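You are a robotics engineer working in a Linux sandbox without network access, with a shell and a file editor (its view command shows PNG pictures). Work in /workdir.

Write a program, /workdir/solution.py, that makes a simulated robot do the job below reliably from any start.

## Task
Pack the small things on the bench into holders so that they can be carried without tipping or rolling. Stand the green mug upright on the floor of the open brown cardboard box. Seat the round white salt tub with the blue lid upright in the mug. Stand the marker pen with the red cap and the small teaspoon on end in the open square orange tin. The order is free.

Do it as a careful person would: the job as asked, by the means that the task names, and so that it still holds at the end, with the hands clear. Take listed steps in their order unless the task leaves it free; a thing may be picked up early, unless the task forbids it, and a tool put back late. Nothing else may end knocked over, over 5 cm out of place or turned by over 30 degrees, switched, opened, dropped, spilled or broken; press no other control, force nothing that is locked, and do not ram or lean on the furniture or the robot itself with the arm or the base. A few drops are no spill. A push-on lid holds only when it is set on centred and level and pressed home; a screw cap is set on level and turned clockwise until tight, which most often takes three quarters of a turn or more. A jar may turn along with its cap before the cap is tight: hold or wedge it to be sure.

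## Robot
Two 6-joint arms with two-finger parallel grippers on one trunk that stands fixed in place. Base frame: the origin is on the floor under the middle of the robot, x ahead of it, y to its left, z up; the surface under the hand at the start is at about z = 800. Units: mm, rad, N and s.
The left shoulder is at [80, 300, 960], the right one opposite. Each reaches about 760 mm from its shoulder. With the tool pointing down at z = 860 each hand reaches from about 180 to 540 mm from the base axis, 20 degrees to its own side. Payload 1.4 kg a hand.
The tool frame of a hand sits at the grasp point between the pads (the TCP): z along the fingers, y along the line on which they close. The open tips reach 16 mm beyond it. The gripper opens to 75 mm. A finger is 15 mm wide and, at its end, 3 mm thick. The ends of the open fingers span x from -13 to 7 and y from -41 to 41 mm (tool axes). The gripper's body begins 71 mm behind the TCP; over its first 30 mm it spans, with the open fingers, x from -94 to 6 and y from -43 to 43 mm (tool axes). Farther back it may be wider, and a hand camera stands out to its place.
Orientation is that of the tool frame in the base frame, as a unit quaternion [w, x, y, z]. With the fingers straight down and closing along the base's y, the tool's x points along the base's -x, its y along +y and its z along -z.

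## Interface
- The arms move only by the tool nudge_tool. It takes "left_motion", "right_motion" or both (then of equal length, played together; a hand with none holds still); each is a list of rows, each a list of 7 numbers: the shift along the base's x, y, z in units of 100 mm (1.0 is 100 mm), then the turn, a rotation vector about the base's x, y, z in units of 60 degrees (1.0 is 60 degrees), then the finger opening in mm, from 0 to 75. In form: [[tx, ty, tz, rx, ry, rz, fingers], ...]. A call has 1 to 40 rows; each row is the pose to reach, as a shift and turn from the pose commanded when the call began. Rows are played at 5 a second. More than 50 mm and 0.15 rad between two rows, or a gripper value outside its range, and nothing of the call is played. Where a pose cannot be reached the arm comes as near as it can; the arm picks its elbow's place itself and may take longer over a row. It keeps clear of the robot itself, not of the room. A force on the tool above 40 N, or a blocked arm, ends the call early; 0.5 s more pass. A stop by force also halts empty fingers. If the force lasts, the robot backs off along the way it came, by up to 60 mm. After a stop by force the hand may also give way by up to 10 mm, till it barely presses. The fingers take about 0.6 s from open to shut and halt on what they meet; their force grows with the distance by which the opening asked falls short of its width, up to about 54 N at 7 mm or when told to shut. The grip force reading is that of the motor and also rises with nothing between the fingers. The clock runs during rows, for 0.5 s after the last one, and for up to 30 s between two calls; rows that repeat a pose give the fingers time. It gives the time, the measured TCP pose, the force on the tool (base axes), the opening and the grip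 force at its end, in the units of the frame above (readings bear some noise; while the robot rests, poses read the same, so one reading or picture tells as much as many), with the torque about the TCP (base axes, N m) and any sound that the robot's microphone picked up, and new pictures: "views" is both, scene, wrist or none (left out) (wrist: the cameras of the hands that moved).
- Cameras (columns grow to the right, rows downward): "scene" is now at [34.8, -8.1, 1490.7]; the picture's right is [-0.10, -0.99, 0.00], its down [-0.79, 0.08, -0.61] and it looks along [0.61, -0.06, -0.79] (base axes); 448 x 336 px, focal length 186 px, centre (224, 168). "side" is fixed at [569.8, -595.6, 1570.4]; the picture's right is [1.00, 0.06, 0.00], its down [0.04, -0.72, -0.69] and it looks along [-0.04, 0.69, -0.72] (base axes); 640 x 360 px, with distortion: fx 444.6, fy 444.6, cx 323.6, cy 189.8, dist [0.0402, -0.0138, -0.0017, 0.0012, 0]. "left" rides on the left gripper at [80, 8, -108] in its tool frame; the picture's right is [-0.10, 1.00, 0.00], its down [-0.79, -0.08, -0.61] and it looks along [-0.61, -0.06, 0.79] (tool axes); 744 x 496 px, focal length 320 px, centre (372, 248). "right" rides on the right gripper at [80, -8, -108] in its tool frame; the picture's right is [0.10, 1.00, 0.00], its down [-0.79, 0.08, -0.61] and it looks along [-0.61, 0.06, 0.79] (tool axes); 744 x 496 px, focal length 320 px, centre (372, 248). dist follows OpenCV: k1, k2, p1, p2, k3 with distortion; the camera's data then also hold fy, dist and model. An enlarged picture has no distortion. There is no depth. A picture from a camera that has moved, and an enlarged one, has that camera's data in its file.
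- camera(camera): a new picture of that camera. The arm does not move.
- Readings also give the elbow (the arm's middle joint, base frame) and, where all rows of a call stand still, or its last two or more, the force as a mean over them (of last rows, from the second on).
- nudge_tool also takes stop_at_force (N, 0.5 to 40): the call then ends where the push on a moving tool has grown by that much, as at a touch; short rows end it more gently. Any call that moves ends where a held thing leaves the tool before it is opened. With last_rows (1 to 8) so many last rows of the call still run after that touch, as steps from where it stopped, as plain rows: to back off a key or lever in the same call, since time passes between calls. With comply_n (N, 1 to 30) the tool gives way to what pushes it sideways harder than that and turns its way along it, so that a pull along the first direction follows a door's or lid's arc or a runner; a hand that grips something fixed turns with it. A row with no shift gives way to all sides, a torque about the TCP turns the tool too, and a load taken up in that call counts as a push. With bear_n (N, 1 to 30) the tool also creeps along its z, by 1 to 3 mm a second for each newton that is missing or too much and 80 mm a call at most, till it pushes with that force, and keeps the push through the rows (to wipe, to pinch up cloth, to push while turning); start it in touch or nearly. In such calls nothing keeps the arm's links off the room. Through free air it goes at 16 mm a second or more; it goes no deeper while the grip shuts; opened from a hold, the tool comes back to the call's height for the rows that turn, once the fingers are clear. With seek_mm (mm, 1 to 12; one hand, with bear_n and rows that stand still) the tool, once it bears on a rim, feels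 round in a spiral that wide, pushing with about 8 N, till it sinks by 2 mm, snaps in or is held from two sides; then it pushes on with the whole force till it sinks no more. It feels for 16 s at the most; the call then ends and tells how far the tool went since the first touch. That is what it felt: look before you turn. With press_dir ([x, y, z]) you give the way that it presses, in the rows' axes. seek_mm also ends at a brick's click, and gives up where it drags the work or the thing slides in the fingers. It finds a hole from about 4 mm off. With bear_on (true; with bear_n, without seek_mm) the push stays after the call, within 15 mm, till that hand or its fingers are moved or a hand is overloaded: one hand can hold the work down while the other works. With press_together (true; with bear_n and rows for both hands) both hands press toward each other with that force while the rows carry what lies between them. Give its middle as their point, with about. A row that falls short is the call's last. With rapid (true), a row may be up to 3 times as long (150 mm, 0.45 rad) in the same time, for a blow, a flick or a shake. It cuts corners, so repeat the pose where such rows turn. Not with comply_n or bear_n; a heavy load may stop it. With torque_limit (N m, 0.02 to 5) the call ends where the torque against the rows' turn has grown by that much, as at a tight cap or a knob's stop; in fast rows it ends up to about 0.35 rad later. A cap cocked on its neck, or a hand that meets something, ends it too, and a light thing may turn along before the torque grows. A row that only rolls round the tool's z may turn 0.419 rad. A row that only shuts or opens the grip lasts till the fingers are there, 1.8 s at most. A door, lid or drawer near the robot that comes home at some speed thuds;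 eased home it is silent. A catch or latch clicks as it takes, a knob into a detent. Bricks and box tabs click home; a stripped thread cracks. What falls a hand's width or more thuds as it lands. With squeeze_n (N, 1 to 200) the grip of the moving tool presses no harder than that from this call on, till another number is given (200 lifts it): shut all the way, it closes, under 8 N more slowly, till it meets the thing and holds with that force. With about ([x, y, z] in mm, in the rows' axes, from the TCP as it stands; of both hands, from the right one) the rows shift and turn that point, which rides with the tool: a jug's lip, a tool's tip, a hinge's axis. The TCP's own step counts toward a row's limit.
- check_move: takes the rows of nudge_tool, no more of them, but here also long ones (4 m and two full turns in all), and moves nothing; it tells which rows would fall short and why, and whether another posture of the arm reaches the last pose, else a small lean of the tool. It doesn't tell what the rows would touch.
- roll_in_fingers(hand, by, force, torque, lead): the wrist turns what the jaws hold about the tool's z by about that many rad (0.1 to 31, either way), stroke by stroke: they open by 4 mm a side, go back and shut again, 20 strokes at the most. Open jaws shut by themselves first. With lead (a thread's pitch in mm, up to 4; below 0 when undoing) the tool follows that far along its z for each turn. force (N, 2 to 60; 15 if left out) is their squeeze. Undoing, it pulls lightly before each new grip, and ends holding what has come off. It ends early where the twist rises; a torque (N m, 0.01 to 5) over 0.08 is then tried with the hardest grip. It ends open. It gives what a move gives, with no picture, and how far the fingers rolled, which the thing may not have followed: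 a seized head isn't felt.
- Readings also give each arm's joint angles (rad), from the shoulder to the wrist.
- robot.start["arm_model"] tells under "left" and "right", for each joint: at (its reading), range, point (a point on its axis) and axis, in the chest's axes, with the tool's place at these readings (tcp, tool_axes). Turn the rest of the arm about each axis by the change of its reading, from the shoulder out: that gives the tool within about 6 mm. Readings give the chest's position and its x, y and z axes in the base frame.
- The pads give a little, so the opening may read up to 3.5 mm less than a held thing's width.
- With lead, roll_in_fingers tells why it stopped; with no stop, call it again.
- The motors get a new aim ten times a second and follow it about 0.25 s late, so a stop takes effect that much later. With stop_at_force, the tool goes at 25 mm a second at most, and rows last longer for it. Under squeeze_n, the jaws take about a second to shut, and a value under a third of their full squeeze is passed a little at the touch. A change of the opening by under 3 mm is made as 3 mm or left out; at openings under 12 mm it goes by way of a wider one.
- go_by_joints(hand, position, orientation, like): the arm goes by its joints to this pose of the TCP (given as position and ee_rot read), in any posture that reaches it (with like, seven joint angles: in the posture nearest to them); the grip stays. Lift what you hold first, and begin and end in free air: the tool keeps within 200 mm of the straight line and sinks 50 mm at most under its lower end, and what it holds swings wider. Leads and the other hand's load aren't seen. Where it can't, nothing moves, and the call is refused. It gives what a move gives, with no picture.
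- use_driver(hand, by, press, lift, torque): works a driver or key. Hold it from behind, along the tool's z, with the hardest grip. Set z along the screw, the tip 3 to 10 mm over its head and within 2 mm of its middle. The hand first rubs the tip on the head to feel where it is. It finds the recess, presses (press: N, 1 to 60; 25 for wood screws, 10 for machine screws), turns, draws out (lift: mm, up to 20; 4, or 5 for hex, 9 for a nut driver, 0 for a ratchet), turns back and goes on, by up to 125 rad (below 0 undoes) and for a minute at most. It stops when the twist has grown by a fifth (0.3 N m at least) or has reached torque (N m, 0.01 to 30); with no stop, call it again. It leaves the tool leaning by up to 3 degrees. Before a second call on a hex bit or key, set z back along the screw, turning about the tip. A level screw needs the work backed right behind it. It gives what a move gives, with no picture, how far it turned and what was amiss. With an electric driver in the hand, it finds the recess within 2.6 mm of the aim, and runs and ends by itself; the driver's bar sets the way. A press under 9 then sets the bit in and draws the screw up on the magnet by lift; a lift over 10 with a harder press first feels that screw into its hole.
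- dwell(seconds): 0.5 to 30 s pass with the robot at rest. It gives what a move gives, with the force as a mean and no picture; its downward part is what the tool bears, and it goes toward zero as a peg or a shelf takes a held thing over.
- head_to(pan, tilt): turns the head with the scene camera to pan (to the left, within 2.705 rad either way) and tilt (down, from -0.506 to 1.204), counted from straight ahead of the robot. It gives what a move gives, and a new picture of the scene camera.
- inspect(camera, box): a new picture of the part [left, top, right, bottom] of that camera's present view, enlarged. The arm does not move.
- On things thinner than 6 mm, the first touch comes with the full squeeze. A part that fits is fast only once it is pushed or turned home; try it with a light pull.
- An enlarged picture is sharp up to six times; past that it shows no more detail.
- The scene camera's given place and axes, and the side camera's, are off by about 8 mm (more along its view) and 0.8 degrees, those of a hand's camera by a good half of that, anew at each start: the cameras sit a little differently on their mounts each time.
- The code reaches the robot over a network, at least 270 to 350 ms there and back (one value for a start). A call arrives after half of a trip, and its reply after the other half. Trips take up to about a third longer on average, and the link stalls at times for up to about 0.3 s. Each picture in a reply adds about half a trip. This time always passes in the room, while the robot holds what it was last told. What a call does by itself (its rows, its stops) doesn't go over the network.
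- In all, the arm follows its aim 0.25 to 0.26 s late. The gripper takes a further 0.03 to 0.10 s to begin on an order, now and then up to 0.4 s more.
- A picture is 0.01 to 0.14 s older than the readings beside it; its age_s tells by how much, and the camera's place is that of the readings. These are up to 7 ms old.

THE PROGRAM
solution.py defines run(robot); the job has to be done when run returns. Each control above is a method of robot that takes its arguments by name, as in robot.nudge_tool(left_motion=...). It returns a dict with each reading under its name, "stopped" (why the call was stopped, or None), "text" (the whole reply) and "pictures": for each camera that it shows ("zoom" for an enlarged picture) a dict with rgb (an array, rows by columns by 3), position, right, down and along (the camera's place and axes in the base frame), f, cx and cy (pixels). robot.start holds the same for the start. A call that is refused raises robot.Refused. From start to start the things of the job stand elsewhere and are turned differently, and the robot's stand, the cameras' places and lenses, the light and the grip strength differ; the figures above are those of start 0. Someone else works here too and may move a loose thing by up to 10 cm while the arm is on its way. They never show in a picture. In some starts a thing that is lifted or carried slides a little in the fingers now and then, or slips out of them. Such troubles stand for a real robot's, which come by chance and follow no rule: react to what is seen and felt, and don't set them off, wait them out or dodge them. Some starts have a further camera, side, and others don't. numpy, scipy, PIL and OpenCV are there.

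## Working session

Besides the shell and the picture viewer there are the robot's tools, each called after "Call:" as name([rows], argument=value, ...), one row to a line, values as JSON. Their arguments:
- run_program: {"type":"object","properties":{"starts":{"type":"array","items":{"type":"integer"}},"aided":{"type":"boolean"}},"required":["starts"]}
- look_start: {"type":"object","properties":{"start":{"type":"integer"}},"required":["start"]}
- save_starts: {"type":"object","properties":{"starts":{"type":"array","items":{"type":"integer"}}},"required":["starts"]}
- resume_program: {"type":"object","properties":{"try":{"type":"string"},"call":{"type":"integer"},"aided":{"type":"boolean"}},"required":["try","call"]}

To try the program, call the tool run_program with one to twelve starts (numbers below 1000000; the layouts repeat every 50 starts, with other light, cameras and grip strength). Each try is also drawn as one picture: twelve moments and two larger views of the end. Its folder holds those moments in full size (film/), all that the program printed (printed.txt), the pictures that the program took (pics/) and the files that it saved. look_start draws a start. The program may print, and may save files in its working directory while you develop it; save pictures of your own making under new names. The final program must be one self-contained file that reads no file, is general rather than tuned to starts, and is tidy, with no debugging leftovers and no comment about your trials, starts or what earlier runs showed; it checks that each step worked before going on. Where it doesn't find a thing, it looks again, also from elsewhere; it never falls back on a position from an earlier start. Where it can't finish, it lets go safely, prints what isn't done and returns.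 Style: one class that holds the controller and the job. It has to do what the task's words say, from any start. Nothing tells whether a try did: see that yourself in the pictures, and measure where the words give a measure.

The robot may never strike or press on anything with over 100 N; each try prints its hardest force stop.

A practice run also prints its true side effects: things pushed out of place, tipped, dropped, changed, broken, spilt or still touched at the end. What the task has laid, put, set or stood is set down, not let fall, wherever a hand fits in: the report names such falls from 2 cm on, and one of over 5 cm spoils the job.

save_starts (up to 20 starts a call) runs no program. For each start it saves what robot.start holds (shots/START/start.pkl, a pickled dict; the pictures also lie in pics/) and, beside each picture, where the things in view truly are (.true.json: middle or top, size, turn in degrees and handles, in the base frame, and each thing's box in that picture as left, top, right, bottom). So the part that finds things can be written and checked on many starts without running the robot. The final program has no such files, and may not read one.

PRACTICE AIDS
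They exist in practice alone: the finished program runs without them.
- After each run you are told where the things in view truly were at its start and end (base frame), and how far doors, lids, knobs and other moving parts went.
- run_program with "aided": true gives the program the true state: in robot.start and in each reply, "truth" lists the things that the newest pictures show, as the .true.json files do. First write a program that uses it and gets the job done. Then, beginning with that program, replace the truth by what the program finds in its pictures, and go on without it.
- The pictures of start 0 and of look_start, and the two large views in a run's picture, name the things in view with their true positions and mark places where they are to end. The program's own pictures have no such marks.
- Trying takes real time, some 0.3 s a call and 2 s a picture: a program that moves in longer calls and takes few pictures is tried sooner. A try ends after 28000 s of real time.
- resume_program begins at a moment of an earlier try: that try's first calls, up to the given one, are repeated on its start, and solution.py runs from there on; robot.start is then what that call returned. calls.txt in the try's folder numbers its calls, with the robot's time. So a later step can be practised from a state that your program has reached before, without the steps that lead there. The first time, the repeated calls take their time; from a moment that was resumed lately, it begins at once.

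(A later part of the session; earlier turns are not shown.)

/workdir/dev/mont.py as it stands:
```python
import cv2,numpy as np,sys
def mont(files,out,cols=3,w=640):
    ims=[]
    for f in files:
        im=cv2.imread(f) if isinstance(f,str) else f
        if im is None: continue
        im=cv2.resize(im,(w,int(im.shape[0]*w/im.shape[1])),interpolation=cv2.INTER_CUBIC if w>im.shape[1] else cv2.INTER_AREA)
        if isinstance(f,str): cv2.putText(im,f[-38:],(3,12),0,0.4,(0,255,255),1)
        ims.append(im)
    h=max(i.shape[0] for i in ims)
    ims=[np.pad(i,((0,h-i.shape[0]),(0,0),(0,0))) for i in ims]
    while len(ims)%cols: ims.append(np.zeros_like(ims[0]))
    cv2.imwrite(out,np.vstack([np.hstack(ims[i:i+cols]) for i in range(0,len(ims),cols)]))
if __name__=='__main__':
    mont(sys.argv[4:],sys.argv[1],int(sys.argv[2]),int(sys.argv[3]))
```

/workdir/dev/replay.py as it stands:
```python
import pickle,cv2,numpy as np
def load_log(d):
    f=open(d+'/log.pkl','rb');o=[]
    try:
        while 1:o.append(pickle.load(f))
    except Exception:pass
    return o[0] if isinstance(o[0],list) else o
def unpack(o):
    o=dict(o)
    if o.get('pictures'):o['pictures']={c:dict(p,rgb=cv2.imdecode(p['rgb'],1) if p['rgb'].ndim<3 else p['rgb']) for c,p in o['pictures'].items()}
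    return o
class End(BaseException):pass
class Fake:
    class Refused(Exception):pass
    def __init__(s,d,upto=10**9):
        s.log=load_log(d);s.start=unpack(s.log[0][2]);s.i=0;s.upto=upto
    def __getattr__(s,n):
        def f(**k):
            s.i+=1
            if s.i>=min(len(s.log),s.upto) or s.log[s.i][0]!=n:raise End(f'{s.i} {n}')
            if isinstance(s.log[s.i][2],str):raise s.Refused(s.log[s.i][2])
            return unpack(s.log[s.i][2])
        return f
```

```bash
cd /workdir/dev && cat src/80_job.py
```

```text
    # ---- handling

    def grip(self, hand, name, grasp, opening):
        """Close in on a thing by sight and shut the fingers on it."""
        state, pose = self.hands[hand], self.poses[name]
        state.opening = opening
        state.misses.append(pose @ grasp)
        self.travel(hand, approach(name, pose, grasp, LOOK_BACK))
        for distances in ([45, 32], [22, 14], [7, 0], [0]):
            view = self.place(self.snap(hand))
            if distances[0] > 20:
                self.anchor(view)
            match = fit([view], name, pose, self.others(name), (10, 10, 3, 0, 0, 0.1), reach=12)
            print('  take look', step_to(match.pose, pose) * [1, 1, 1, 57, 57, 57], round(match.score, 2), round(match.filled, 2), round(match.shown, 2))  #DBG
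            self.dump([view], 'take', {name: match.pose})  #DBG
            if not match.present:
                raise RuntimeError(f"the {name} is not where it was")
            pose = match.pose
            for distance in distances:
                self.settle(hand, approach(name, pose, grasp, distance), 1.5 + distance / 20)
        self.set_fingers(hand, 0, squeeze_n=JOBS[name].squeeze)
        print('  grip', self.state[hand + '_width'], self.state[hand + '_grasp_force'], self.state[hand + '_contact_force'], self.shortfall(hand, pose @ grasp)[:3])  #DBG
        if self.state[hand + "_width"] < 3:
            raise RuntimeError(f"the fingers missed the {name}")
        state.held, state.origin, state.grip = name, pose, inverse(pose) @ self.tool(hand)
        del self.poses[name], state.misses[-1]

    def pinching(self, hand):
        return self.hands[hand].opening == 0 and self.state[hand + "_width"] > 0.8

    def held_pose(self, hand):
        return self.tool(hand) @ inverse(self.hands[hand].grip)

    def lift(self, hand):
        """Take up the held thing's weight and raise it clear."""
        state = self.hands[hand]
        lifted = shifted(self.tool(hand), rise_from(state.held, self.held_pose(hand), self.poses) * UP)
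        if not state.load:
            state.load = JOBS[state.held].weight
            self.nudge(hand, along(self.brace(hand, self.reading(hand)), [0.3, 0.6, 1]))
        self.slide(hand, lifted)
        self.settle(hand, lifted, 5)
        self.check_grip(hand, [self.place(self.snap(hand))])

    def check_grip(self, hand, views):
        """See how the held thing sits in the fingers now."""
        state, tool = self.hands[hand], self.tool(hand)
        pose = tool @ inverse(state.grip)
        match = fit(views, state.held, pose, self.poses, (6, 3, 6, 0.06, 0.15, 0.06), tool, 12)
        print('  in hand', step_to(inverse(tool) @ match.pose @ state.grip, frame()) * [1, 1, 1, 57, 57, 57], round(match.score, 2), round(match.filled, 2), [round(t.share, 2) for t in match.traces], self.state[hand + '_width'])  #DBG
        self.dump(match.views, 'held', {**self.poses, state.held: match.pose})  #DBG
        if not (match.present and self.pinching(hand)):
            state.misses.append(state.origin @ state.grip)
            raise RuntimeError(f"the {state.held} does not show in the hand")
        state.grip = inverse(match.pose) @ tool

    def lower(self, hand, goal):
        """Go down to a pose in short steps till the held thing stands; returns the height left."""
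        stalled = 0
        for _ in range(40):
            step, before = self.shortfall(hand, goal), self.tool(hand)
            if step[2] > 8 or stalled > (8 if step[2] > -4 else 30):
                break
            drop = np.clip(-step[2] / 2, 5, 11)
            step = np.clip(0.7 * step, -MOST, MOST)
            step[2] = -drop
            self.nudge(hand, [step / 2, step])
            sunk = (before - self.tool(hand))[2, 3]
            stalled = stalled + drop if sunk < 0.25 * drop else 0
            print('    lower', self.shortfall(hand, goal) * [1, 1, 1, 57, 57, 57], round(drop, 1), round(sunk, 1), self.state[hand + '_contact_force'])  #DBG
        return -self.shortfall(hand, goal)[2]

    def release(self, hand):
        """Hand the weight over, open the fingers and draw back."""
        state = self.hands[hand]
        self.nudge(hand, along(self.brace(hand, self.reading(hand)), [-0.25, -0.5, -0.7]))
        print('  unloaded', place_of(self.tool(hand)))  #DBG
        self.poses[state.held] = self.held_pose(hand)
        state.held, state.load = None, 0.0
        self.loosen(hand)
        self.slide(hand, backed_off(self.tool(hand), LOOK_BACK))

    def put(self, hand, spots=None):
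        """Set the held thing down in its holder, or on one of the given spots."""
        state = self.hands[hand]
        name, holder = state.held, JOBS[state.held].holder
        goals, costs = spots or self.seats(name)
        costs = costs + self.handling_costs(hand, name, goals, state.grip[None])[:, 0]
        print('  put cost', costs.min())  #DBG
        if costs.min() == np.inf:
            raise RuntimeError(f"the {name} cannot be set down as it is held")
        goal = goals[costs.argmin()]
        rise = rise_from(name, goal, self.poses) * UP
        self.travel(hand, shifted(goal, rise + 8 * UP) @ state.grip)
        for _ in range(3):
            self.settle(hand, shifted(goal, rise) @ state.grip)
            area = np.concatenate(corners_of(name, shifted(goal, along(rise, [0.3, 1]))))
            views = [self.close_view(camera, area) for camera in ("scene", OTHER[hand])]
            if not spots:
                match = fit(views, holder, self.poses[holder], self.others(holder), reach=12)
                print('  holder', step_to(match.pose, self.poses[holder]) * [1, 1, 1, 57, 57, 57], round(match.score, 2), [round(t.share, 2) for t in match.traces], [a.centre - b.centre for a, b in zip(match.views, views)])  #DBG
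                if match.score < 0.4:
                    self.find_again(hand, holder)
                goal = shifted(goal, place_of(match.pose - self.poses[holder]))
                self.poses[holder], views = match.pose, match.views
                for view in views:
                    view.doubt = 0.5
            self.check_grip(hand, views + [self.place(self.snap(hand))])
            if norm(self.shortfall(hand, shifted(goal, rise) @ state.grip)[:3]) < 6:
                break
        left = self.lower(hand, goal @ state.grip)
        if left > 15:
            raise RuntimeError(f"the {name} is caught on its way down")
        self.release(hand)

    def find_again(self, hand, holder):
        """Find a holder that is not where it was, along with what stands in or around it."""
        near = self.poses[holder][:3, 3] + grid([-190, 190], [-190, 190], [0, 100])
        views = [self.close_view(camera, near) for camera in ("scene", OTHER[hand])]
        self.locate([name for name in self.poses if name != "spoon"], views)
        self.dump(views, 'survey')  #DBG
        raise RuntimeError(f"the {holder} is not where it was")

    def tow_mug(self):
        """Draw a mug that is too far off to lift across the bench toward the robot."""
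        hand, grasp, pull = self.plan_tow()
        print('TOW', hand, place_of(grasp), _angles(self.poses['mug'] @ grasp), pull, 'call', len(self.robot.log))  #DBG
        opening, relief = (50, 12) if norm(apply(grasp, FINGER)[0, :2]) > 50 else (24, 28)
        self.grip(hand, "mug", grasp, opening)
        goal = shifted(self.tool(hand), pull)
        self.slide(hand, shifted(self.tool(hand), relief * UP + 4 * unit(pull)), 6)
        self.slide(hand, shifted(self.tool(hand), pull), 6)
        self.dump([self.place(self.snap(hand))], 'tow')  #DBG
        self.lower(hand, goal)
        self.release(hand)

    def transfer(self, name):
        """Bring a thing into its holder, or a step nearer to that."""
        for needed in (name, JOBS[name].holder):
            if needed not in self.poses:
                self.look_around(needed)
        move = self.plan(name)
        if name == "mug" and self.poses[name][2, 2] > 0.9 and move.cost > 25:
            return self.tow_mug()
        if move.cost == np.inf:
            raise RuntimeError(f"no hand can get at the {name}")
        hand = move.hand
        print('MOVE', name, move.hand, round(move.cost, 1), 'relay' if move.spots else '', place_of(move.grasp), _angles(self.poses[name] @ move.grasp), 'call', len(self.robot.log))  #DBG
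        if move.skew:
            print('MOVE turn', move.skew / DEG)  #DBG
            self.grip(hand, name, skewed(move.grasp, move.skew), WIDE_OPEN)
            return self.release(hand)
        self.grip(hand, name, move.grasp, JOBS[name].opening)
        for last in (False, False, True):
            self.lift(hand)
            try:
                return self.put(hand, move.spots)
            except RuntimeError as trouble:
                if last or not self.pinching(hand):
                    raise
                print(f"Trying again: {trouble}.")

    def let_go(self, hand):
        """Put back what a hand still holds after trouble, and bring the hand up empty."""
        state = self.hands[hand]
        if state.opening == 0:
            self.call("dwell", seconds=2)
            if state.held and self.pinching(hand):
                rise, drop = (rise_from(state.held, pose, self.poses) * UP
                              for pose in (self.held_pose(hand), state.origin))
                self.slide(hand, shifted(self.tool(hand), rise))
                self.travel(hand, shifted(state.origin, drop) @ state.grip)
                self.lower(hand, state.origin @ state.grip)
                return self.release(hand)
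            state.held, state.load = None, 0.0
            self.loosen(hand)
        if self.tool(hand)[2, 3] < BENCH + 150:
            self.slide(hand, backed_off(self.tool(hand), LOOK_BACK))

    def abandon(self, hand):
        """Set a thing that cannot be put back down on whatever is under it."""
        self.lower(hand, shifted(self.tool(hand), (BENCH + 20 - self.tool(hand)[2, 3]) * UP))
        self.release(hand)

    # ---- the whole job

    def done(self, name):
        return name in self.poses and self.inside(name, self.poses[name])

    def attempt(self, step, *arguments, times=1):
        """Whether a step works within so many attempts."""
        for _ in range(times):
            try:
                step(*arguments)
                return True
            except (RuntimeError, ValueError, cv2.error, self.robot.Refused) as trouble:
                print(f"Trouble: {trouble}.")
        return False

    def run(self):
        tries = dict.fromkeys(JOBS, 0)
        ready = self.attempt(self.calibrate, times=2)
        while ready and self.attempt(self.survey, times=5):
            pending = [name for name in JOBS if not self.done(name) and tries[name] < MOST_TRIES
                       and (name != "tub" or self.done("mug"))]
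            if not pending:
                break
            name = min(pending, key=lambda name: tries[name] // 4)
            tries[name] += 1 if name in self.poses else 3
            self.attempt(self.transfer, name)
        for hand in SIDE:
            self.attempt(self.abandon if self.hands[hand].held else self.let_go, hand)
        undone = [f"the {name} is not in the {job.holder}" for name, job in JOBS.items()
                  if not self.done(name)]
        print("Not done: " + "; ".join(undone) + "." if undone else "All is packed.")


def run(robot):
    Packer(robot).run()
```

```bash
cd /workdir/dev && cat src/60_base.py src/65_look.py
```

```text
# ----------------------------------------------------------------------------------- the job

WORK_AREA = grid([215, 900], [-580, 520], [BENCH, BENCH + 90])
FOCAL_LENGTHS = {"scene": (1050, 1050), "left": (560, 1300), "right": (560, 1300)}
OTHER = {"left": "right", "right": "left"}
LOOK_BACK = 65.0
MOST_TRIES = 12
MOST = np.repeat([8.0, 0.05], 3)


class Packer:
    """Controls the robot and does the packing.  A step that goes wrong raises RuntimeError."""

    def __init__(self, robot):
        self.robot, self.state = robot, robot.start
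        pictures = robot.start["pictures"]
        self.cameras = {name: make_view(name, pictures[name]) for name in FOCAL_LENGTHS}
        self.hands = {hand: Bunch(opening=WIDE_OPEN, load=0.0, held=None, origin=None, grip=None,
                                  mount=inverse(self.reading(hand)) @ self.cameras[hand].pose,
                                  mount_error=np.zeros(3), sightings=[], model=None, misses=[]) for hand in SIDE}
        self.overview = self.bench_map = None
        self.poses = {}
        self.random = np.random.default_rng(0)

    # ---- readings

    def call(self, control, **arguments):
        reply = getattr(self.robot, control)(**arguments)
        if "left_position" in reply:
            self.state = reply
        return reply

    def reading(self, hand):
        w, x, y, z = self.state[hand + "_ee_rot"]
        return frame(self.state[hand + "_position"], Rotation.from_quat([x, y, z, w]).as_matrix())

    def error(self, hand, readings):
        """The learnt step from tool poses as read to where they truly are."""
        model = self.hands[hand].model
        if model is None:
            return np.zeros(readings.shape[:-2] + (6,))
        terms, angles = error_terms(hand, readings, self.hands[hand].load)
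        return terms @ model.faults + likeness(angles, model.angles) @ model.rest

    def as_true(self, hand, readings):
        return nudged(readings, self.error(hand, readings))

    def as_read(self, hand, poses, rounds=4):
        readings = poses
        for _ in range(rounds):
            readings = nudged(poses, -self.error(hand, readings))
        return readings

    def tool(self, hand):
        return self.as_true(hand, self.reading(hand))

    def others(self, name):
        return {other: pose for other, pose in self.poses.items() if other != name}

    # ---- moves

    def nudge(self, hand, steps, **options):
        rows = np.asarray(steps) / np.repeat([100, np.pi / 3], 3)
        rows = [row + [float(self.hands[hand].opening)] for row in rows.tolist()]
        stopped = self.call("nudge_tool", **{hand + "_motion": rows}, **options)["stopped"]
        if stopped:
            raise RuntimeError(f"the {hand} arm was stopped ({stopped})")

    def set_fingers(self, hand, opening, **options):
        self.hands[hand].opening = opening
        self.nudge(hand, np.zeros((5, 6)), **options)

    def loosen(self, hand):
        self.set_fingers(hand, min(self.state[hand + "_width"] + 20, WIDE_OPEN))

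    def brace(self, hand, readings):
        state = self.hands[hand]
        if not state.held:
            return np.zeros(6)
        centre = apply(inverse(state.grip), bulk_of(state.held).mean(0, keepdims=True))
        return bracing(hand, readings, state.load, centre)

    def unlock_elbow(self, hand):
        """An elbow that has gone past straight folds back only by way of a stretch and a nod."""
        arm = solve_arm(hand, self.reading(hand))
        out, nod = unit(arm.points[3] - arm.points[1]), 0.14 * arm.axes[3]
        swept = np.cross(nod, place_of(self.reading(hand)) - arm.points[3])
        self.nudge(hand, [np.append(8 * out, 0 * nod)])
        self.nudge(hand, [np.append(swept - 3 * out, nod)])

    def follow(self, hand, path, pace):
        """Run along a dense path of true poses at about pace mm a row, easing in and out."""
        path = within_reach(hand, self.as_read(hand, path))
        path = nudged(path, self.brace(hand, path))
        steps = step_to(path[1:], path[:-1])
        rows = np.maximum(norm(steps[:, :3]), 300 * norm(steps[:, 3:])) / pace
        rows = np.append(0, np.cumsum(rows + 1e-6))
        count = int(np.ceil(rows[-1])) + 2
        speeds = np.minimum(np.minimum(np.arange(count), np.arange(count)[::-1]) + 1, 3)
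        at = np.interp(np.cumsum(speeds) / speeds.sum() * rows[-1], rows, np.arange(len(rows)))
        index = np.minimum(at.astype(int), len(steps) - 1)
        poses = np.concatenate([path[:1], nudged(path[index], steps[index] * (at - index)[:, None])])
        for first in range(0, count, 22):
            self.nudge(hand, step_to(poses[first + 1:first + 23], poses[first]))
            if self.state[hand + "_joint angles"][3] < FOREARM_BEND - 0.05:
                self.unlock_elbow(hand)
                raise RuntimeError(f"the {hand} arm was overstretched")

    def shortfall(self, hand, goal):
        return step_to(within_reach(hand, self.as_read(hand, goal)), self.reading(hand))

    def settle(self, hand, goal, tolerance=1.5):
        """Make up for what the soft joints leave undone, unless something holds the hand back."""
        lost = np.zeros(6)
        for _ in range(5):
            step, before = self.shortfall(hand, goal), self.reading(hand)
            size = max(norm(step[:3]), 80 * norm(step[3:]))
            if size < tolerance:
                break
            step *= min(0.85, 10 / size)
            self.nudge(hand, [step])
            lost += step - step_to(self.reading(hand), before)
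            if norm(lost[:3]) > 26:
                self.nudge(hand, along(lost, np.linspace(-0.2, -1, 5)))
                raise RuntimeError(f"the {hand} hand is held back")

    def slide(self, hand, goal, pace=14):
        self.follow(hand, line(self.tool(hand), goal), pace)

    def travel(self, hand, goal):
        """Go to a pose by evenly turning joints, with the arm raised only as far as the way needs."""
        state = self.hands[hand]
        ends = solve_arm(hand, np.array([self.reading(hand), self.as_read(hand, goal)])).angles
        raises = np.linspace(0, 0.58, 9) ** 1.3 if state.held else [0, 0.08, 0.18, 0.3, 0.5]
        routes = []
        for raised in grid(raises, raises):
            stops = np.insert(ends, 1, ends - along(np.eye(6)[1], raised), axis=0)
            angles = np.concatenate([np.linspace(*stops[i:i + 2], n) for i, n in enumerate((8, 50, 8))])
            path = self.as_true(hand, pose_of_joints(hand, angles))
            room, height = clearance(hand, path, state.opening, self.poses), 0
            if state.held:
                load = apply(path @ inverse(state.grip), bulk_of(state.held))
                height = load[..., 2].min(1) - BENCH
                room = np.min([room, distance_to_things(self.poses, load).min(1), 1.2 * height], axis=0)
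            risk = 1 + (np.maximum(35 - room, 0) / 8) ** 2 + (height / 100) ** 2
            squeeze = max(min(room[0], room[-1], 15) - 7 - room.min(), 0)
            if squeeze < 12:
                routes.append((norm(np.diff(angles, axis=0)) @ risk[1:] + 10 * squeeze, path))
        if not routes:
            raise RuntimeError(f"the {hand} arm has no clear way")
        self.follow(hand, min(routes, key=lambda route: route[0])[1], 26 if state.held else 38)

    def park(self, hand):
        """Wait at the side, with the hand camera looking over the bench."""
        side = SIDE[hand]
        goal = tool_pose([295, 370 * side, 1060], -42 * DEG * side, 55 * DEG)
        if norm(place_of(goal - self.tool(hand))) > 30:
            self.travel(hand, goal)

    # ---- pictures

    def place(self, view):
        """Give a picture its true pose, and mask the robot in it."""
        view.wood = self.cameras[view.camera].wood
        tools = dict(view.tools)
        if view.camera in SIDE:
            state = self.hands[view.camera]
            tools[view.camera] = self.as_true(view.camera, view.reading)
            view.pose = tools[view.camera] @ shifted(state.mount, state.mount_error)
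        else:
            view.pose = self.cameras["scene"].pose
        for hand, tool in tools.items():
            for body in (PALM, *fingers_at(self.state[hand + "_width"])):
                hide(view, apply(tool, body), 5)
            if hand != view.camera:
                for ends, radius in zip(limbs_of(hand, tool), LIMB_RADII):
                    hide(view, np.concatenate(ends[:, None] + BALL * (radius + 6)), 3)
        return view

    def snap(self, camera, **zoom):
        reply = self.call("inspect" if zoom else "camera", camera=camera, **zoom)
        view = make_view(camera, reply["pictures"]["zoom" if zoom else camera])
        view.tools = {hand: self.tool(hand) for hand in SIDE}
        if camera in SIDE:
            view.reading = view.pose @ inverse(self.hands[camera].mount)
        return view

    def close_view(self, camera, points):
        """An enlarged picture, stitched from as many tiles as it takes to show the points."""
        wide = self.cameras[camera]
        if camera in SIDE:
            wide.pose = self.tool(camera) @ self.hands[camera].mount
        whole = np.array(wide.seen.shape[::-1])
        pixels = np.clip(project(wide, points), 0, whole - 1)
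        filling = 0.7 * wide.f * np.min(whole / (np.ptp(pixels, axis=0) + 1))
        scale = min(np.clip(filling, *FOCAL_LENGTHS[camera]) / wide.f, 6.0)
        tile = whole / scale
        counts = 1 + np.maximum(np.ceil((np.ptp(pixels, axis=0) / tile - 0.9) / 0.96), 0)
        size = tile * (1 + 0.96 * (counts - 1))
        corner = (pixels.min(0) + pixels.max(0) - size) / 2
        centre, canvas = (wide.centre - corner) * scale, tuple((size * scale).astype(int))
        total = np.zeros((*canvas[::-1], 4), np.float32)
        for index in grid(np.arange(counts[0]), np.arange(counts[1])):
            low = np.clip(corner + 0.5 + 0.96 * tile * index, 0, whole - tile)
            view = self.snap(camera, box=np.append(low, low + tile).tolist())
            ratio = wide.f * scale / view.f
            warp = np.column_stack([np.eye(2) * ratio, centre - ratio * view.centre])
            total += cv2.warpAffine(np.dstack([view.rgb, view.seen]), warp, canvas)
        view.rgb = total[..., :3] / np.maximum(total[..., 3:], 1e-3)
        view.seen, view.f, view.centre = np.float32(total[..., 3] > 0.5), wide.f * scale, centre
        view.doubt = 3.0 if camera in SIDE else 0.7
        return self.place(view)

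    # ---- calibration

    def anchor(self, view, reach=16):
        """Fix a hand picture's pose by the wood grain and learn from it, where that works."""
        match = register(view, self.bench_map, reach)
        if match is None:
            return False
        state = self.hands[view.camera]
        pixels, points = (part[::len(part) // 100 + 1] for part in match)
        terms, angles = error_terms(view.camera, view.reading, state.load)
        state.sightings.append(Bunch(
            f=view.f, centre=view.centre, reading=view.reading, pixels=pixels, terms=terms,
            lines=apply(inverse(self.overview.pose), points), angles=angles,
            mount=shifted(state.mount, state.mount_error), error=self.error(view.camera, view.reading)))
        self.adjust([view.camera], np.zeros(6))
        self.place(view)
        return True

    def adjust(self, hands, head_spread):
        """Find the poses of the hands and the head camera that best explain all grain matches."""
        def covariance(group):
            terms = np.concatenate([one.terms for one in group])
            angles = np.array([one.angles for one in group])
            shared = likeness(angles, angles) + 0.06 * np.eye(len(angles))
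            return terms @ terms.T + np.kron(shared, np.diag(UNEXPLAINED))

        def misfit(one, step):
            points = meet_level(nudged(self.overview.pose, head_step + step[:6]), one.lines)
            eye = nudged(one.reading, one.error + step[6:]) @ one.mount
            return (project(one, points, eye) - one.pixels).ravel() / 0.6

        groups = [self.hands[hand].sightings for hand in hands]
        sightings, head_step = sum(groups, []), np.zeros(6)
        priors = [np.linalg.inv(covariance(group)) for group in groups]
        prior = block_diag(np.diag((head_spread + 1e-6) ** -2), *priors)
        for _ in range(4):
            normal = prior.copy()
            pull = -prior @ np.concatenate([head_step] + [one.error for one in sightings])
            for number, one in enumerate(sightings, 1):
                value, slopes = slopes_of(partial(misfit, one), np.tile(np.repeat([1e-2, 1e-5], 3), 2))
                index = np.r_[:6, 6 * number:6 * number + 6]
                normal[np.ix_(index, index)] += slopes.T @ slopes
                pull[index] -= slopes.T @ value
            steps = np.linalg.solve(normal, pull).reshape(-1, 6)
            head_step = head_step + steps[0]
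            for one, step in zip(sightings, steps[1:]):
                one.error = one.error + step
        self.cameras["scene"].pose = self.overview.pose = nudged(self.overview.pose, head_step)
        for hand, group, weight in zip(hands, groups, priors):
            weights = weight @ np.concatenate([one.error for one in group])
            self.hands[hand].model = Bunch(
                faults=np.concatenate([one.terms for one in group]).T @ weights,
                angles=np.array([one.angles for one in group]),
                rest=weights.reshape(-1, 6) * UNEXPLAINED)

    def find_mount_error(self, hand, views):
        """How far the camera sits from its nominal place, judged by where the fingertips show."""
        mount, view = self.hands[hand].mount, views[0]
        grey = np.percentile([one.rgb.mean(-1) for one in views], 75, axis=0).astype(np.float32)
        tips = [find_fingertip(grey, guess) for guess in project(view, FINGERTIPS, mount)]
        lines = unit(sight_lines(view, tips) @ mount[:3, :3].T)
        across = np.eye(3) - lines[:, :, None] * lines[:, None, :]
        eye = np.linalg.solve(across.sum(0), np.einsum("nij,nj->i", across, FINGERTIPS))
        return eye - place_of(mount)

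    def calibrate_hand(self, hand):
        side, state, views = SIDE[hand], self.hands[hand], []
        for x, y, z, yaw, lean in ((400, 240, 180, -10, 5), (420, 170, 185, 30, 25),
                                   (630, 150, 215, -10, 55), (530, 70, 185, -25, 34),
                                   (340, 0, 185, -95, 15), (300, 300, 215, -45, 22)):
            self.travel(hand, tool_pose([x, side * y, BENCH + z], side * yaw * DEG, lean * DEG))
            views.append(self.snap(hand))
        self.park(hand)
        state.mount_error = self.find_mount_error(hand, views)
        self.cameras[hand].wood = wood_shade(views)
        for _ in range(2):
            views = [view for view in views
                     if not self.anchor(self.place(view), 40 if state.model else 75)]
        print(hand, 'mount', state.mount_error, 'unmatched', [place_of(v.reading) for v in views])  #DBG
        if len(state.sightings) < 2:
            raise RuntimeError(f"the {hand} camera does not recognise the bench")
        print('park anchor',  #DBG
        self.anchor(self.close_view(hand, grid([400, 620], [0, 200 * side], [BENCH])), 40)
        )  #DBG

    def calibrate(self):
        """Map the bench with the head camera and learn the errors of the cameras and arms."""
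        self.poses = {}
        for hand, state in self.hands.items():
            state.sightings, state.model = [], None
            self.slide(hand, shifted(self.tool(hand), 95 * UP), 30)
            self.park(hand)
        head = make_view("scene", self.call("head_to", pan=0.0, tilt=0.95)["pictures"]["scene"])
        head.wood, self.cameras["scene"] = wood_shade([head]), head
        self.overview = self.close_view("scene", WORK_AREA)
        self.locate(("box", "tub", "mug"), [self.overview])
        heights = [fit([self.overview], name, pose, self.others(name), spread=(30, 30, 30, 0, 0, 0.5),
                       reach=12).pose[2, 3] - pose[2, 3] for name, pose in self.poses.items()]
        print('heights', np.array(heights))  #DBG
        if heights:
            head.pose = self.overview.pose = shifted(head.pose, -np.median(heights) * UP)
        self.poses, self.bench_map = {}, grain(self.overview, map_points())[0]
        for hand in SIDE:
            self.calibrate_hand(hand)
        self.adjust(list(SIDE), np.array([7, 7, 2 if heights else 9] + [0.6 * DEG] * 3))
        self.bench_map = grain(self.overview, map_points())[0]
        self.locate(THINGS, [self.overview])

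    # ---- finding things

    def inside(self, name, pose):
        """Whether a thing at this pose stands in its holder as the job asks."""
        if name not in JOBS or JOBS[name].holder not in self.poses:
            return False
        holder = self.poses[JOBS[name].holder]
        x, y, _ = abs(place_of(inverse(holder) @ pose))
        if name == "mug":
            return pose[2, 2] > 0.98 and x < 50 and y < 60
        if name == "tub":
            return min(pose[2, 2], holder[2, 2]) > 0.98 and np.hypot(x, y) < 14
        return abs(pose[2, 0]) > 0.7 and max(x, y) < 45

    def fit_resting(self, name, pose, views):
        """Fit a thing that rests on the bench or in its holder."""
        others = self.others(name)
        if not self.inside(name, pose):
            pose = at_rest(name, pose)
        elif name in SLENDER:
            return fit(views, name, pose, others, spread=(12, 12, 2, 0.2, 0.2, 0.5), reach=14)
        else:
            floor = self.poses[JOBS[name].holder][2, 3] + JOBS[name].seats[0][0, 2, 3]
            pose = shifted(at_rest(name, pose), (floor - BENCH) * UP)
        match = fit(views, name, pose, others, reach=max(9, 0.2 * THINGS[name].blob))
        if name in ("mug", "tub") and match.score > 0.35:
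            alike = look_alikes(name, match.pose)
            evidence = [evidence_of([trace(view, name, one, others, 5) for view in match.views])
                        for one in alike]
            match = fit(views, name, alike[np.argmax(evidence)], others)
        return match

    def convincing(self, name, match):
        if self.inside(name, match.pose):
            return match.score > (0.35 if name in SLENDER else THINGS[name].sure)
        return match.score > THINGS[name].sure and match.shown > 0.45

    def guesses(self, name, views):
        """Batches of poses to try for a thing: where it was, in its holder, then anywhere."""
        if name in self.poses:
            yield [self.poses[name]]
        yield search(views[0], name, rests_of(name)[0])
        if name in ("tub", "pen") and JOBS[name].holder in self.poses:
            seats, others = self.seats(name)[0][::5], self.others(name)
            evidence = [evidence_of([trace(view, name, seat, others, 7) for view in views])
                        for seat in seats]
            yield seats[np.argsort(evidence)[-6:]]
        for view in views:
            yield [pose for rest in rests_of(name) for pose in search(view, name, rest)]

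    def locate(self, names, views, thorough=True):
        """Update the poses of these things from the pictures; returns the names not found."""
        missing = []
        for name in names:
            for batch in islice(self.guesses(name, views), None if thorough else 1):
                matches = [self.fit_resting(name, pose, views) for pose in batch]
                print('  locate', name, [(place_of(m.pose), round(bearing(axis_of(m.pose, 0)) / DEG), round(m.score, 2), round(m.shown, 2)) for m in sorted(matches, key=lambda m: -m.score)[:2]])  #DBG
                matches = [match for match in matches if self.convincing(name, match)]
                if matches:
                    self.poses[name] = max(matches, key=lambda match: match.evidence).pose
                    break
            else:
                missing.append(name)
        return missing

    def survey(self):
        """Park both hands and find all things afresh with the head camera and both hand cameras.

        Little shows of a slender thing in the tin.  One that was stood in it counts as still there
        if the tin has kept its place and the thing is nowhere on the bench.
        """
        for hand in SIDE:
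            self.let_go(hand)
            self.park(hand)
        missing = list(THINGS)
        if all(name in self.poses for name in missing):
            area = np.concatenate([corners_of(*thing) for thing in self.poses.items()])
            missing = self.locate(missing, [self.close_view(one, area) for one in self.cameras], False)
        if missing:
            views = [self.close_view(camera, WORK_AREA) for camera in self.cameras]
            missing, self.overview = self.locate(missing, views), views[0]
            self.dump(views, 'survey')  #DBG
        for name in missing:
            if name not in SLENDER or not self.done(name):
                self.poses.pop(name, None)

    def look_around(self, name):
        """Search for a thing with the hand cameras from above the bench."""
        for hand, side in SIDE.items():
            for x, y, yaw, lean in ((400, 330, 0, 15), (380, 80, -45, 15), (580, 300, 0, 42),
                                    (550, 70, -25, 42)):
                self.travel(hand, tool_pose([x, side * y, BENCH + 205], side * yaw * DEG, lean * DEG))
                if not self.locate([name], [self.place(self.snap(hand))]):
                    self.park(hand)
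                    return
            self.park(hand)
        raise RuntimeError(f"the {name} is nowhere to be seen")
```

```bash
cd /workdir/dev && ls ../runs | tail -12; cat lg.py; python lg.py 041_start179 left 155 170; grep -v "^    lower\|^  take look" ../runs/041_start179/printed.txt | head -80
```

```text
039_start150
039_start166
040_start119
041_start152
041_start153
041_start157
041_start172
041_start176
041_start177
041_start179
041_start184
041_start200
import pickle,sys,numpy as np
np.set_printoptions(precision=2,suppress=True,linewidth=200)
L=__import__('replay').load_log(f'/workdir/runs/{sys.argv[1]}')
h=sys.argv[2]
for i in range(int(sys.argv[3]),min(int(sys.argv[4])+1,len(L))):
    n,k,o=L[i]
    if n!='nudge_tool' or isinstance(o,str): 
        if n not in('inspect','camera'): print(i,n,o if isinstance(o,str) else '')
        continue
    if h+'_motion' not in k: continue
    r=np.array(k[h+'_motion'])
    t=[l for l in o['text'].split('\n') if 'out of reach' in l or 'stopped' in l or 'posture' in l]
    print(i,len(r),(r[-1,:6]*[100,100,100,60,60,60]).round(0).astype(int),np.round(o[h+'_position']).astype(int),np.array(o[h+'_joint angles'])[[0,1,3,4,5,6]],np.round(o[h+'_contact_force']).astype(int),(t[0][:int(sys.argv[5])] if t and len(sys.argv)>5 else 'F' if t else ''))
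155 1 [ 0  0 -2  0  0  0] [413 350 854] [-0.1   0.6   1.56  1.01  1.63 -0.11] [ 0 -1  1] 
159 2 [  0   0 -11   0   0   0] [414 350 842] [-0.1   0.62  1.58  0.97  1.63 -0.1 ] [ 0 -1  2] 
160 2 [ -1   0 -11   0   0   0] [414 350 831] [-0.1   0.63  1.6   0.93  1.63 -0.1 ] [ 0 -1  2] 
161 2 [ 0  0 -6  0  0  0] [413 350 826] [-0.1   0.64  1.61  0.92  1.63 -0.1 ] [0 0 1] 
162 2 [ 0  0 -5  0  0  0] [413 351 820] [-0.1   0.65  1.62  0.9   1.63 -0.1 ] [ 0 -1  1] 
163 2 [ 0 -1 -5  0  0  0] [414 351 819] [-0.1   0.65  1.62  0.89  1.63 -0.1 ] [-4 -1  4] 
164 2 [ 0  0 -5  0  0  0] [414 351 819] [-0.1   0.65  1.62  0.89  1.63 -0.1 ] [-2  0  6] 
165 2 [-1  0 -5  0  0  0] [414 351 818] [-0.1   0.65  1.62  0.89  1.63 -0.1 ] [ 5  0 10] 
166 3 [0 0 0 0 0 0] [414 351 818] [-0.1   0.65  1.62  0.89  1.63 -0.1 ] [3 0 8] 
167 5 [0 0 0 0 0 0] [414 351 816] [-0.1   0.66  1.62  0.89  1.63 -0.1 ] [1 0 0] F
168 7 [ 1  0 65  0  0  0] [413 351 873] [-0.1   0.59  1.5   1.09  1.63 -0.1 ] [-1  0 -2] 
169 13 [-112   20  179  -24  -49  -39] [ 304  372 1057] [-0.69 -0.22  1.82  1.38  0.69 -1.34] [3 3 3] 
```

```bash
cd /workdir/dev && ls ../runs/041_start179 ../runs/041_start179/* | head -120; python - <<'E'
import replay
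L=replay.load_log('/workdir/runs/041_start179')
for i in (85,166,167):
    print(i,L[i][1]); print(L[i][2]['text'])
E
```

```text
../runs/041_start179/calls.txt
../runs/041_start179/film.png
../runs/041_start179/log.pkl
../runs/041_start179/out.txt
../runs/041_start179/printed.txt
../runs/041_start179/solution.py
../runs/041_start179/v0059_take_right.jpg
../runs/041_start179/v0065_take_right.jpg
../runs/041_start179/v0068_take_right.jpg
../runs/041_start179/v0079_take_right.jpg
../runs/041_start179/v0085_held_right.jpg
../runs/041_start179/v0108_survey_left.jpg
../runs/041_start179/v0108_survey_right.jpg
../runs/041_start179/v0108_survey_scene.jpg
../runs/041_start179/v0134_take_left.jpg
../runs/041_start179/v0140_take_left.jpg
../runs/041_start179/v0143_take_left.jpg
../runs/041_start179/v0146_take_left.jpg
../runs/041_start179/v0151_held_left.jpg
../runs/041_start179/v0159_held_left.jpg
../runs/041_start179/v0159_held_right.jpg
../runs/041_start179/v0159_held_scene.jpg
../runs/041_start179/v0180_take_left.jpg
../runs/041_start179/v0186_take_left.jpg
../runs/041_start179/v0190_take_left.jpg
../runs/041_start179/v0193_take_left.jpg
../runs/041_start179/v0198_held_left.jpg
../runs/041_start179/v0206_held_left.jpg
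../runs/041_start179/v0206_held_right.jpg
../runs/041_start179/v0206_held_scene.jpg
../runs/041_start179/v0236_take_right.jpg
../runs/041_start179/v0242_take_right.jpg
../runs/041_start179/v0246_take_right.jpg
../runs/041_start179/v0251_take_right.jpg
../runs/041_start179/v0256_held_right.jpg
../runs/041_start179/v0263_held_left.jpg
../runs/041_start179/v0263_held_right.jpg
../runs/041_start179/v0263_held_scene.jpg
../runs/041_start179/v0285_take_right.jpg
../runs/041_start179/v0291_take_right.jpg
../runs/041_start179/v0296_take_right.jpg
../runs/041_start179/v0299_take_right.jpg
../runs/041_start179/v0304_held_right.jpg
../runs/041_start179/v0312_held_left.jpg
../runs/041_start179/v0312_held_right.jpg
../runs/041_start179/v0312_held_scene.jpg
../runs/041_start179/v0360_survey_left.jpg
../runs/041_start179/v0360_survey_right.jpg
../runs/041_start179/v0360_survey_scene.jpg
../runs/041_start179/v0385_survey_left.jpg
../runs/041_start179/v0385_survey_right.jpg
../runs/041_start179/v0385_survey_scene.jpg
../runs/041_start179/v0410_survey_left.jpg
../runs/041_start179/v0410_survey_right.jpg
../runs/041_start179/v0410_survey_scene.jpg
../runs/041_start179/v0435_survey_left.jpg
../runs/041_start179/v0435_survey_right.jpg
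../runs/041_start179/v0435_survey_scene.jpg
../runs/041_start179/v0460_survey_left.jpg
../runs/041_start179/v0460_survey_right.jpg
../runs/041_start179/v0460_survey_scene.jpg
../runs/041_start179/v0485_survey_left.jpg
../runs/041_start179/v0485_survey_right.jpg
../runs/041_start179/v0485_survey_scene.jpg
../runs/041_start179/v0510_survey_left.jpg
../runs/041_start179/v0510_survey_right.jpg
../runs/041_start179/v0510_survey_scene.jpg
../runs/041_start179/v0535_survey_left.jpg
../runs/041_start179/v0535_survey_right.jpg
../runs/041_start179/v0535_survey_scene.jpg
../runs/041_start179/v0560_survey_left.jpg
../runs/041_start179/v0560_survey_right.jpg
../runs/041_start179/v0560_survey_scene.jpg

../runs/041_start179:
calls.txt
film
film.png
log.pkl
out.txt
pics
printed.txt
solution.py
v0059_take_right.jpg
v0065_take_right.jpg
v0068_take_right.jpg
v0079_take_right.jpg
v0085_held_right.jpg
v0108_survey_left.jpg
v0108_survey_right.jpg
v0108_survey_scene.jpg
v0134_take_left.jpg
v0140_take_left.jpg
v0143_take_left.jpg
v0146_take_left.jpg
v0151_held_left.jpg
v0159_held_left.jpg
v0159_held_right.jpg
v0159_held_scene.jpg
v0180_take_left.jpg
v0186_take_left.jpg
v0190_take_left.jpg
v0193_take_left.jpg
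v0198_held_left.jpg
v0206_held_left.jpg
v0206_held_right.jpg
v0206_held_scene.jpg
v0236_take_right.jpg
v0242_take_right.jpg
v0246_take_right.jpg
v0251_take_right.jpg
v0256_held_right.jpg
v0263_held_left.jpg
v0263_held_right.jpg
v0263_held_scene.jpg
v0285_take_right.jpg
v0291_take_right.jpg
v0296_take_right.jpg
v0299_take_right.jpg
v0304_held_right.jpg
85 {'right_motion': [[0.00518522854960338, 0.06593612902485006, 0.007046529436357787, -0.0005478824483517011, 0.007221019814538206, -0.024496029468302295, 0.0], [0.012234794966520895, 0.20060506373382508, 0.023402287168307792, -0.0004206920012970274, 0.019210329700972383, -0.07414915024809578, 0.0], [0.014228106260984532, 0.40860269522212905, 0.05337765916109674, 0.003244709317830989, 0.031128838157271656, -0.14972511737602587, 0.0], [0.005618263920654272, 0.6219662990657799, 0.08949461086435236, 0.011657121597856085, 0.03604377985705802, -0.22570275491225067, 0.0], [-0.013730721240941648, 0.8384263172538922, 0.13127666128355486, 0.02530934731981791, 0.03448008277090248, -0.3010681622850196, 0.0], [-0.043730870065987804, 1.0556551693019367, 0.178235344698395, 0.04449801943599964, 0.027156354071447168, -0.37488924443732824, 0.0], [-0.08410083791058241, 1.2714466565788822, 0.22989955171621432, 0.06932072203238626, 0.014919880737665953, -0.4463729528074651, 0.0], [-0.13441624199102306, 1.483855347133652, 0.28583613107906786, 0.09969648616724956, -0.0013270903586547979, -0.5148988812218946, 0.0], [-0.19418569131707045, 1.6912643652749484, 0.34566744000402877, 0.13541324120379525, -0.020700333896062593, -0.5800189232654579, 0.0], [-0.20604754834441338, 1.729967269239489, 0.24316707271099175, 0.12537218880888268, -0.01272834937242165, -0.5931656927288136, 0.0], [-0.20673214015759642, 1.728892939042948, 0.16292322649953234, 0.11309915520872685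, -0.004318171846684353, -0.5938920856304504, 0.0]]}
time_s: 131.6
left_position: [294.2, 370.5, 1057.7]
left_ee_rot: [0.429, 0.319, 0.83, -0.163]
left_contact_force: [0.0, -1.0, -0.2]
left_moment: [0.0, -0.01, 0.04]
left_width: 75.0
left_grasp_force: 0.0
left_joint angles: [-0.757, -0.257, 0.0, 1.876, 1.405, 0.623, -1.431]
left_elbow: [25.9, 268.0, 1215.0]
right_position: [552.8, 11.3, 986.5]
right_ee_rot: [0.415, -0.052, 0.907, 0.043]
right_contact_force: [0.5, 0.1, 0.5]
right_moment: [0.01, -0.01, 0.03]
right_width: 0.0
right_grasp_force: 39.6
right_joint angles: [0.637, 0.695, 0.0, 1.049, 0.597, 1.925, 0.37]
right_elbow: [211.9, -187.8, 1163.1]
right joints allow a turn about the tool's z of: [1.571, -2.443]
chest position: [0.1, 0.1, 960.0]
chest axes: [[1.0, 0.0, 0.0], [0.0, 1.0, 0.0], [0.0, 0.0, 1.0]]
head pan, tilt: [0.0, 0.949]
stopped in row 10 (right hand): the held thing left the tool; the commanded pose is now the measured one
166 {'left_motion': [[-8.49723840744332e-05, -0.00013668081755838557, -0.0010383567159195195, -7.687604169261955e-05, 6.351452757533767e-05, 1.3266801741137125e-05, 0.0], [-0.0001699447681488664, -0.00027336163511677115, -0.002076713431839039, -0.0001537520833852391, 0.00012702905515067533, 2.653360348227425e-05, 0.0], [-0.00023792267540841293, -0.0003827062891634796, -0.0029073988045746546, -0.0002152529167393347, 0.0001778406772109455, 3.714704487518395e-05, 0.0]]}
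time_s: 238.3
left_position: [414.1, 350.9, 818.4]
left_ee_rot: [-0.014, 0.001, 1.0, 0.028]
left_contact_force: [2.6, -0.1, 7.9]
left_moment: [-0.02, -0.14, 0.0]
left_width: 16.0
left_grasp_force: 29.5
left_joint angles: [-0.103, 0.654, 0.0, 1.62, 0.89, 1.628, -0.105]
left_elbow: [240.0, 318.9, 1170.1]
right_position: [296.7, -370.5, 1052.8]
right_ee_rot: [0.404, -0.324, 0.843, 0.147]
right_contact_force: [2.5, -1.1, 1.6]
right_moment: [-0.08, 0.03, -0.03]
right_width: 20.0
right_grasp_force: 0.0
right_joint angles: [-0.707, -0.271, 0.0, 1.881, 1.349, 0.696, -1.354]
right_elbow: [21.0, -266.9, 1214.0]
left joints allow a turn about the tool's z of: [1.92, -2.269]
chest position: [-0.0, 0.0, 960.0]
chest axes: [[1.0, 0.0, 0.0001], [0.0, 1.0, 0.0001], [-0.0001, -0.0001, 1.0]]
head pan, tilt: [0.0, 0.949]
167 {'left_motion': [[0.0, 0.0, 0.0, 0.0, 0.0, 0.0, 36.0], [0.0, 0.0, 0.0, 0.0, 0.0, 0.0, 36.0], [0.0, 0.0, 0.0, 0.0, 0.0, 0.0, 36.0], [0.0, 0.0, 0.0, 0.0, 0.0, 0.0, 36.0], [0.0, 0.0, 0.0, 0.0, 0.0, 0.0, 36.0]]}
time_s: 239.4
left_position: [413.7, 351.1, 815.8]
left_ee_rot: [-0.016, 0.0, 0.999, 0.028]
left_contact_force: [0.8, -0.2, 0.3]
left_mean force: [1.27, -0.51, 8.61]
left_moment: [0.01, 0.04, 0.03]
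left_width: 35.8
left_grasp_force: 0.1
left_joint angles: [-0.103, 0.661, 0.0, 1.618, 0.888, 1.63, -0.103]
left_elbow: [240.8, 319.2, 1168.1]
right_position: [296.9, -370.4, 1052.7]
right_ee_rot: [0.404, -0.324, 0.843, 0.147]
right_contact_force: [1.1, 0.5, -0.2]
right_mean force: [1.43, -0.5, 1.83]
right_moment: [0.01, 0.0, -0.03]
right_width: 20.0
right_grasp_force: 0.1
right_joint angles: [-0.705, -0.271, 0.0, 1.881, 1.349, 0.696, -1.354]
right_elbow: [21.0, -266.9, 1214.0]
left joints allow a turn about the tool's z of: [1.92, -2.269]
chest position: [0.1, 0.1, 960.0]
chest axes: [[1.0, 0.0, 0.0], [0.0, 1.0, 0.0], [0.0, 0.0, 1.0]]
head pan, tilt: [0.0, 0.949]
stops so far: 1, the hardest at 40 N
stopped in row 1 (left hand): the force on the tool passed its limit at 40 N (the readings are from after the stop); the commanded pose is now the measured one
```

```bash
cd /workdir/dev && grep -v "^    lower\|^  take look" ../runs/041_start179/out.txt | head -60; python mont.py /tmp/m.png 2 700 ../runs/041_start179/v0085_held_right.jpg ../runs/041_start179/v0108_survey_scene.jpg ../runs/041_start179/v0108_survey_right.jpg ../runs/041_start179/v0360_survey_scene.jpg
```

```text
  locate box [(array([625.3, 148.9, 800. ]), 161, np.float64(1.0), np.float64(1.0)), (array([617.4, 146. , 800. ]), 67, np.float64(0.34), np.float64(1.0))]
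  locate tub [(array([388.6, 195.4, 800. ]), 3, np.float64(1.0), np.float64(1.0)), (array([ 214.4, -117.9,  800. ]), 0, np.float64(0.19), np.float64(1.0))]
  locate mug [(array([ 568.3, -201.4,  800. ]), 86, np.float64(0.9), np.float64(1.0)), (array([ 568.3, -201.4,  800. ]), 86, np.float64(0.9), np.float64(1.0))]
heights [-1.6 10.   8.2]
left mount [ 0.   2.5 -3.4] unmatched [array([ 625.4,  149.7, 1019.9])]
park anchor True
right mount [ 0.9 -1.  -2.5] unmatched []
park anchor True
  locate box [(array([633.7, 147.5, 800. ]), 160, np.float64(1.0), np.float64(1.0)), (array([636.2, 149.2, 800. ]), 62, np.float64(0.41), np.float64(1.0))]
  locate tub [(array([395.8, 194.1, 800. ]), 4, np.float64(0.99), np.float64(1.0)), (array([ 218.4, -116.5,  800. ]), 2, np.float64(0.19), np.float64(1.0))]
  locate tin [(array([ 407.8, -123. ,  800. ]), 2, np.float64(0.88), np.float64(1.0)), (array([ 399.6, -124.1,  800. ]), 55, np.float64(0.43), np.float64(1.0))]
  locate mug [(array([ 574.3, -201.3,  800. ]), 87, np.float64(0.92), np.float64(1.0)), (array([ 574.2, -201.3,  800. ]), 87, np.float64(0.92), np.float64(1.0))]
  locate pen [(array([337.7,  30.3, 800. ]), -98, np.float64(0.97), np.float64(1.0)), (array([337.8,  30.3, 800. ]), -98, np.float64(0.97), np.float64(1.0))]
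  locate spoon [(array([ 414.7, -312. ,  800. ]), 74, np.float64(0.93), np.float64(1.0)), (array([274.2, 178.2, 800. ]), -91, np.float64(0.66), np.float64(1.0))]
  locate box [(array([634.2, 147.5, 800. ]), 160, np.float64(0.91), np.float64(2.79))]
  locate tub [(array([395.6, 193.9, 800. ]), 5, np.float64(0.99), np.float64(2.66))]
  locate tin [(array([ 408., -123.,  800.]), 2, np.float64(0.79), np.float64(2.79))]
  locate mug [(array([ 574.2, -201.3,  800. ]), 88, np.float64(0.93), np.float64(2.96))]
  locate pen [(array([337.8,  30.2, 800. ]), -98, np.float64(0.99), np.float64(2.88))]
  locate spoon [(array([ 414.4, -312. ,  800. ]), 74, np.float64(0.83), np.float64(1.47))]
MOVE mug right 8.1 relay [29.3 22.  87.8] 43/40/0 call 57
  grip 6.8 51.0 [-1.2, -0.3, 0.3] [-3.1 -0.2 -0.4]
  in hand [-2.5 -0.4  1.4 -4.6  0.4 -4.1] 0.72 0.94 [np.float64(0.65)] 6.8
  put cost 3.6155178681901994
!! 85 stopped in row 10 (right hand): the held thing left the tool; the commanded pose is now the measured one []
Trouble: the right arm was stopped (stopped in row 10 (right hand): the held thing left the tool; the commanded pose is now the measured one).
  locate box [(array([641.1, 171.7, 800. ]), 155, np.float64(0.83), np.float64(2.9))]
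  locate tub [(array([395.4, 193.9, 800. ]), 3, np.float64(0.97), np.float64(2.66))]
  locate tin [(array([ 407.8, -123.1,  800. ]), 1, np.float64(0.81), np.float64(3.0))]
  locate mug [(array([ 415.1, -123.1,  800. ]), 132, np.float64(0.11), np.float64(0.71)), (array([ 414.9, -123.2,  800. ]), 142, np.float64(0.06), np.float64(0.92))]
  locate mug [(array([511.5,  18. , 839. ]), 19, np.float64(0.92), np.float64(1.88)), (array([511.5,  18. , 839. ]), 19, np.float64(0.92), np.float64(1.88))]
  locate pen [(array([337.7,  30.2, 800. ]), -98, np.float64(0.99), np.float64(2.88))]
  locate spoon [(array([ 414.3, -312.4,  800. ]), 74, np.float64(0.84), np.float64(1.47))]
Trouble: no hand can get at the mug.
  locate box [(array([641.1, 171.7, 800. ]), 155, np.float64(0.95), np.float64(2.53))]
  locate tub [(array([395.5, 193.9, 800. ]), 3, np.float64(0.98), np.float64(2.66))]
  locate tin [(array([ 407.8, -123.1,  800. ]), 1, np.float64(0.79), np.float64(3.0))]
  locate mug [(array([511.5,  18. , 839. ]), 19, np.float64(0.92), np.float64(1.88))]
  locate pen [(array([337.7,  30.2, 800. ]), -98, np.float64(0.99), np.float64(2.89))]
  locate spoon [(array([ 414.2, -312.4,  800. ]), 74, np.float64(0.84), np.float64(1.47))]
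Trouble: no hand can get at the mug.
  locate box [(array([641.1, 171.7, 800. ]), 155, np.float64(0.95), np.float64(2.53))]
  locate tub [(array([395.6, 194. , 800. ]), 3, np.float64(0.96), np.float64(2.66))]
  locate tin [(array([ 407.8, -123.1,  800. ]), 1, np.float64(0.79), np.float64(3.0))]
  locate mug [(array([511.4,  18.1, 839. ]), 19, np.float64(0.92), np.float64(1.88))]
  locate pen [(array([337.7,  30.2, 800. ]), -98, np.float64(0.99), np.float64(2.89))]
  locate spoon [(array([ 414.3, -312.5,  800. ]), 74, np.float64(0.85), np.float64(1.47))]
Trouble: no hand can get at the mug.
  locate box [(array([641. , 171.6, 800. ]), 155, np.float64(0.95), np.float64(2.53))]
  locate tub [(array([395.5, 194. , 800. ]), 3, np.float64(0.97), np.float64(2.66))]
  locate tin [(array([ 407.8, -123.1,  800. ]), 1, np.float64(0.79), np.float64(3.0))]
  locate mug [(array([511.5,  18.1, 839. ]), 19, np.float64(0.92), np.float64(1.88))]
  locate pen [(array([337.7,  30.2, 800. ]), -98, np.float64(0.99), np.float64(2.89))]
  locate spoon [(array([ 414.3, -312.4,  800. ]), 74, np.float64(0.84), np.float64(1.47))]
MOVE pen left 13.1 relay [ 0.5  0.  17.5] -98/0/0 call 132
  grip 16.0 29.6 [0.4, -0.7, 1.5] [ 0.5 -0.9  0.4]
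  in hand [-0.7 -0.2  0.   0.  -1.  -0.2] 0.9 0.98 [np.float64(0.49)] 16.0
  put cost 8.675533427872795
  in hand [ 0.9 -0.5  1.9  0.1  0.2  0.3] 0.93 0.88 [np.float64(0.44), np.float64(0.46), np.float64(0.49)] 16.0
  unloaded [405.9 350.7 817.9]
```

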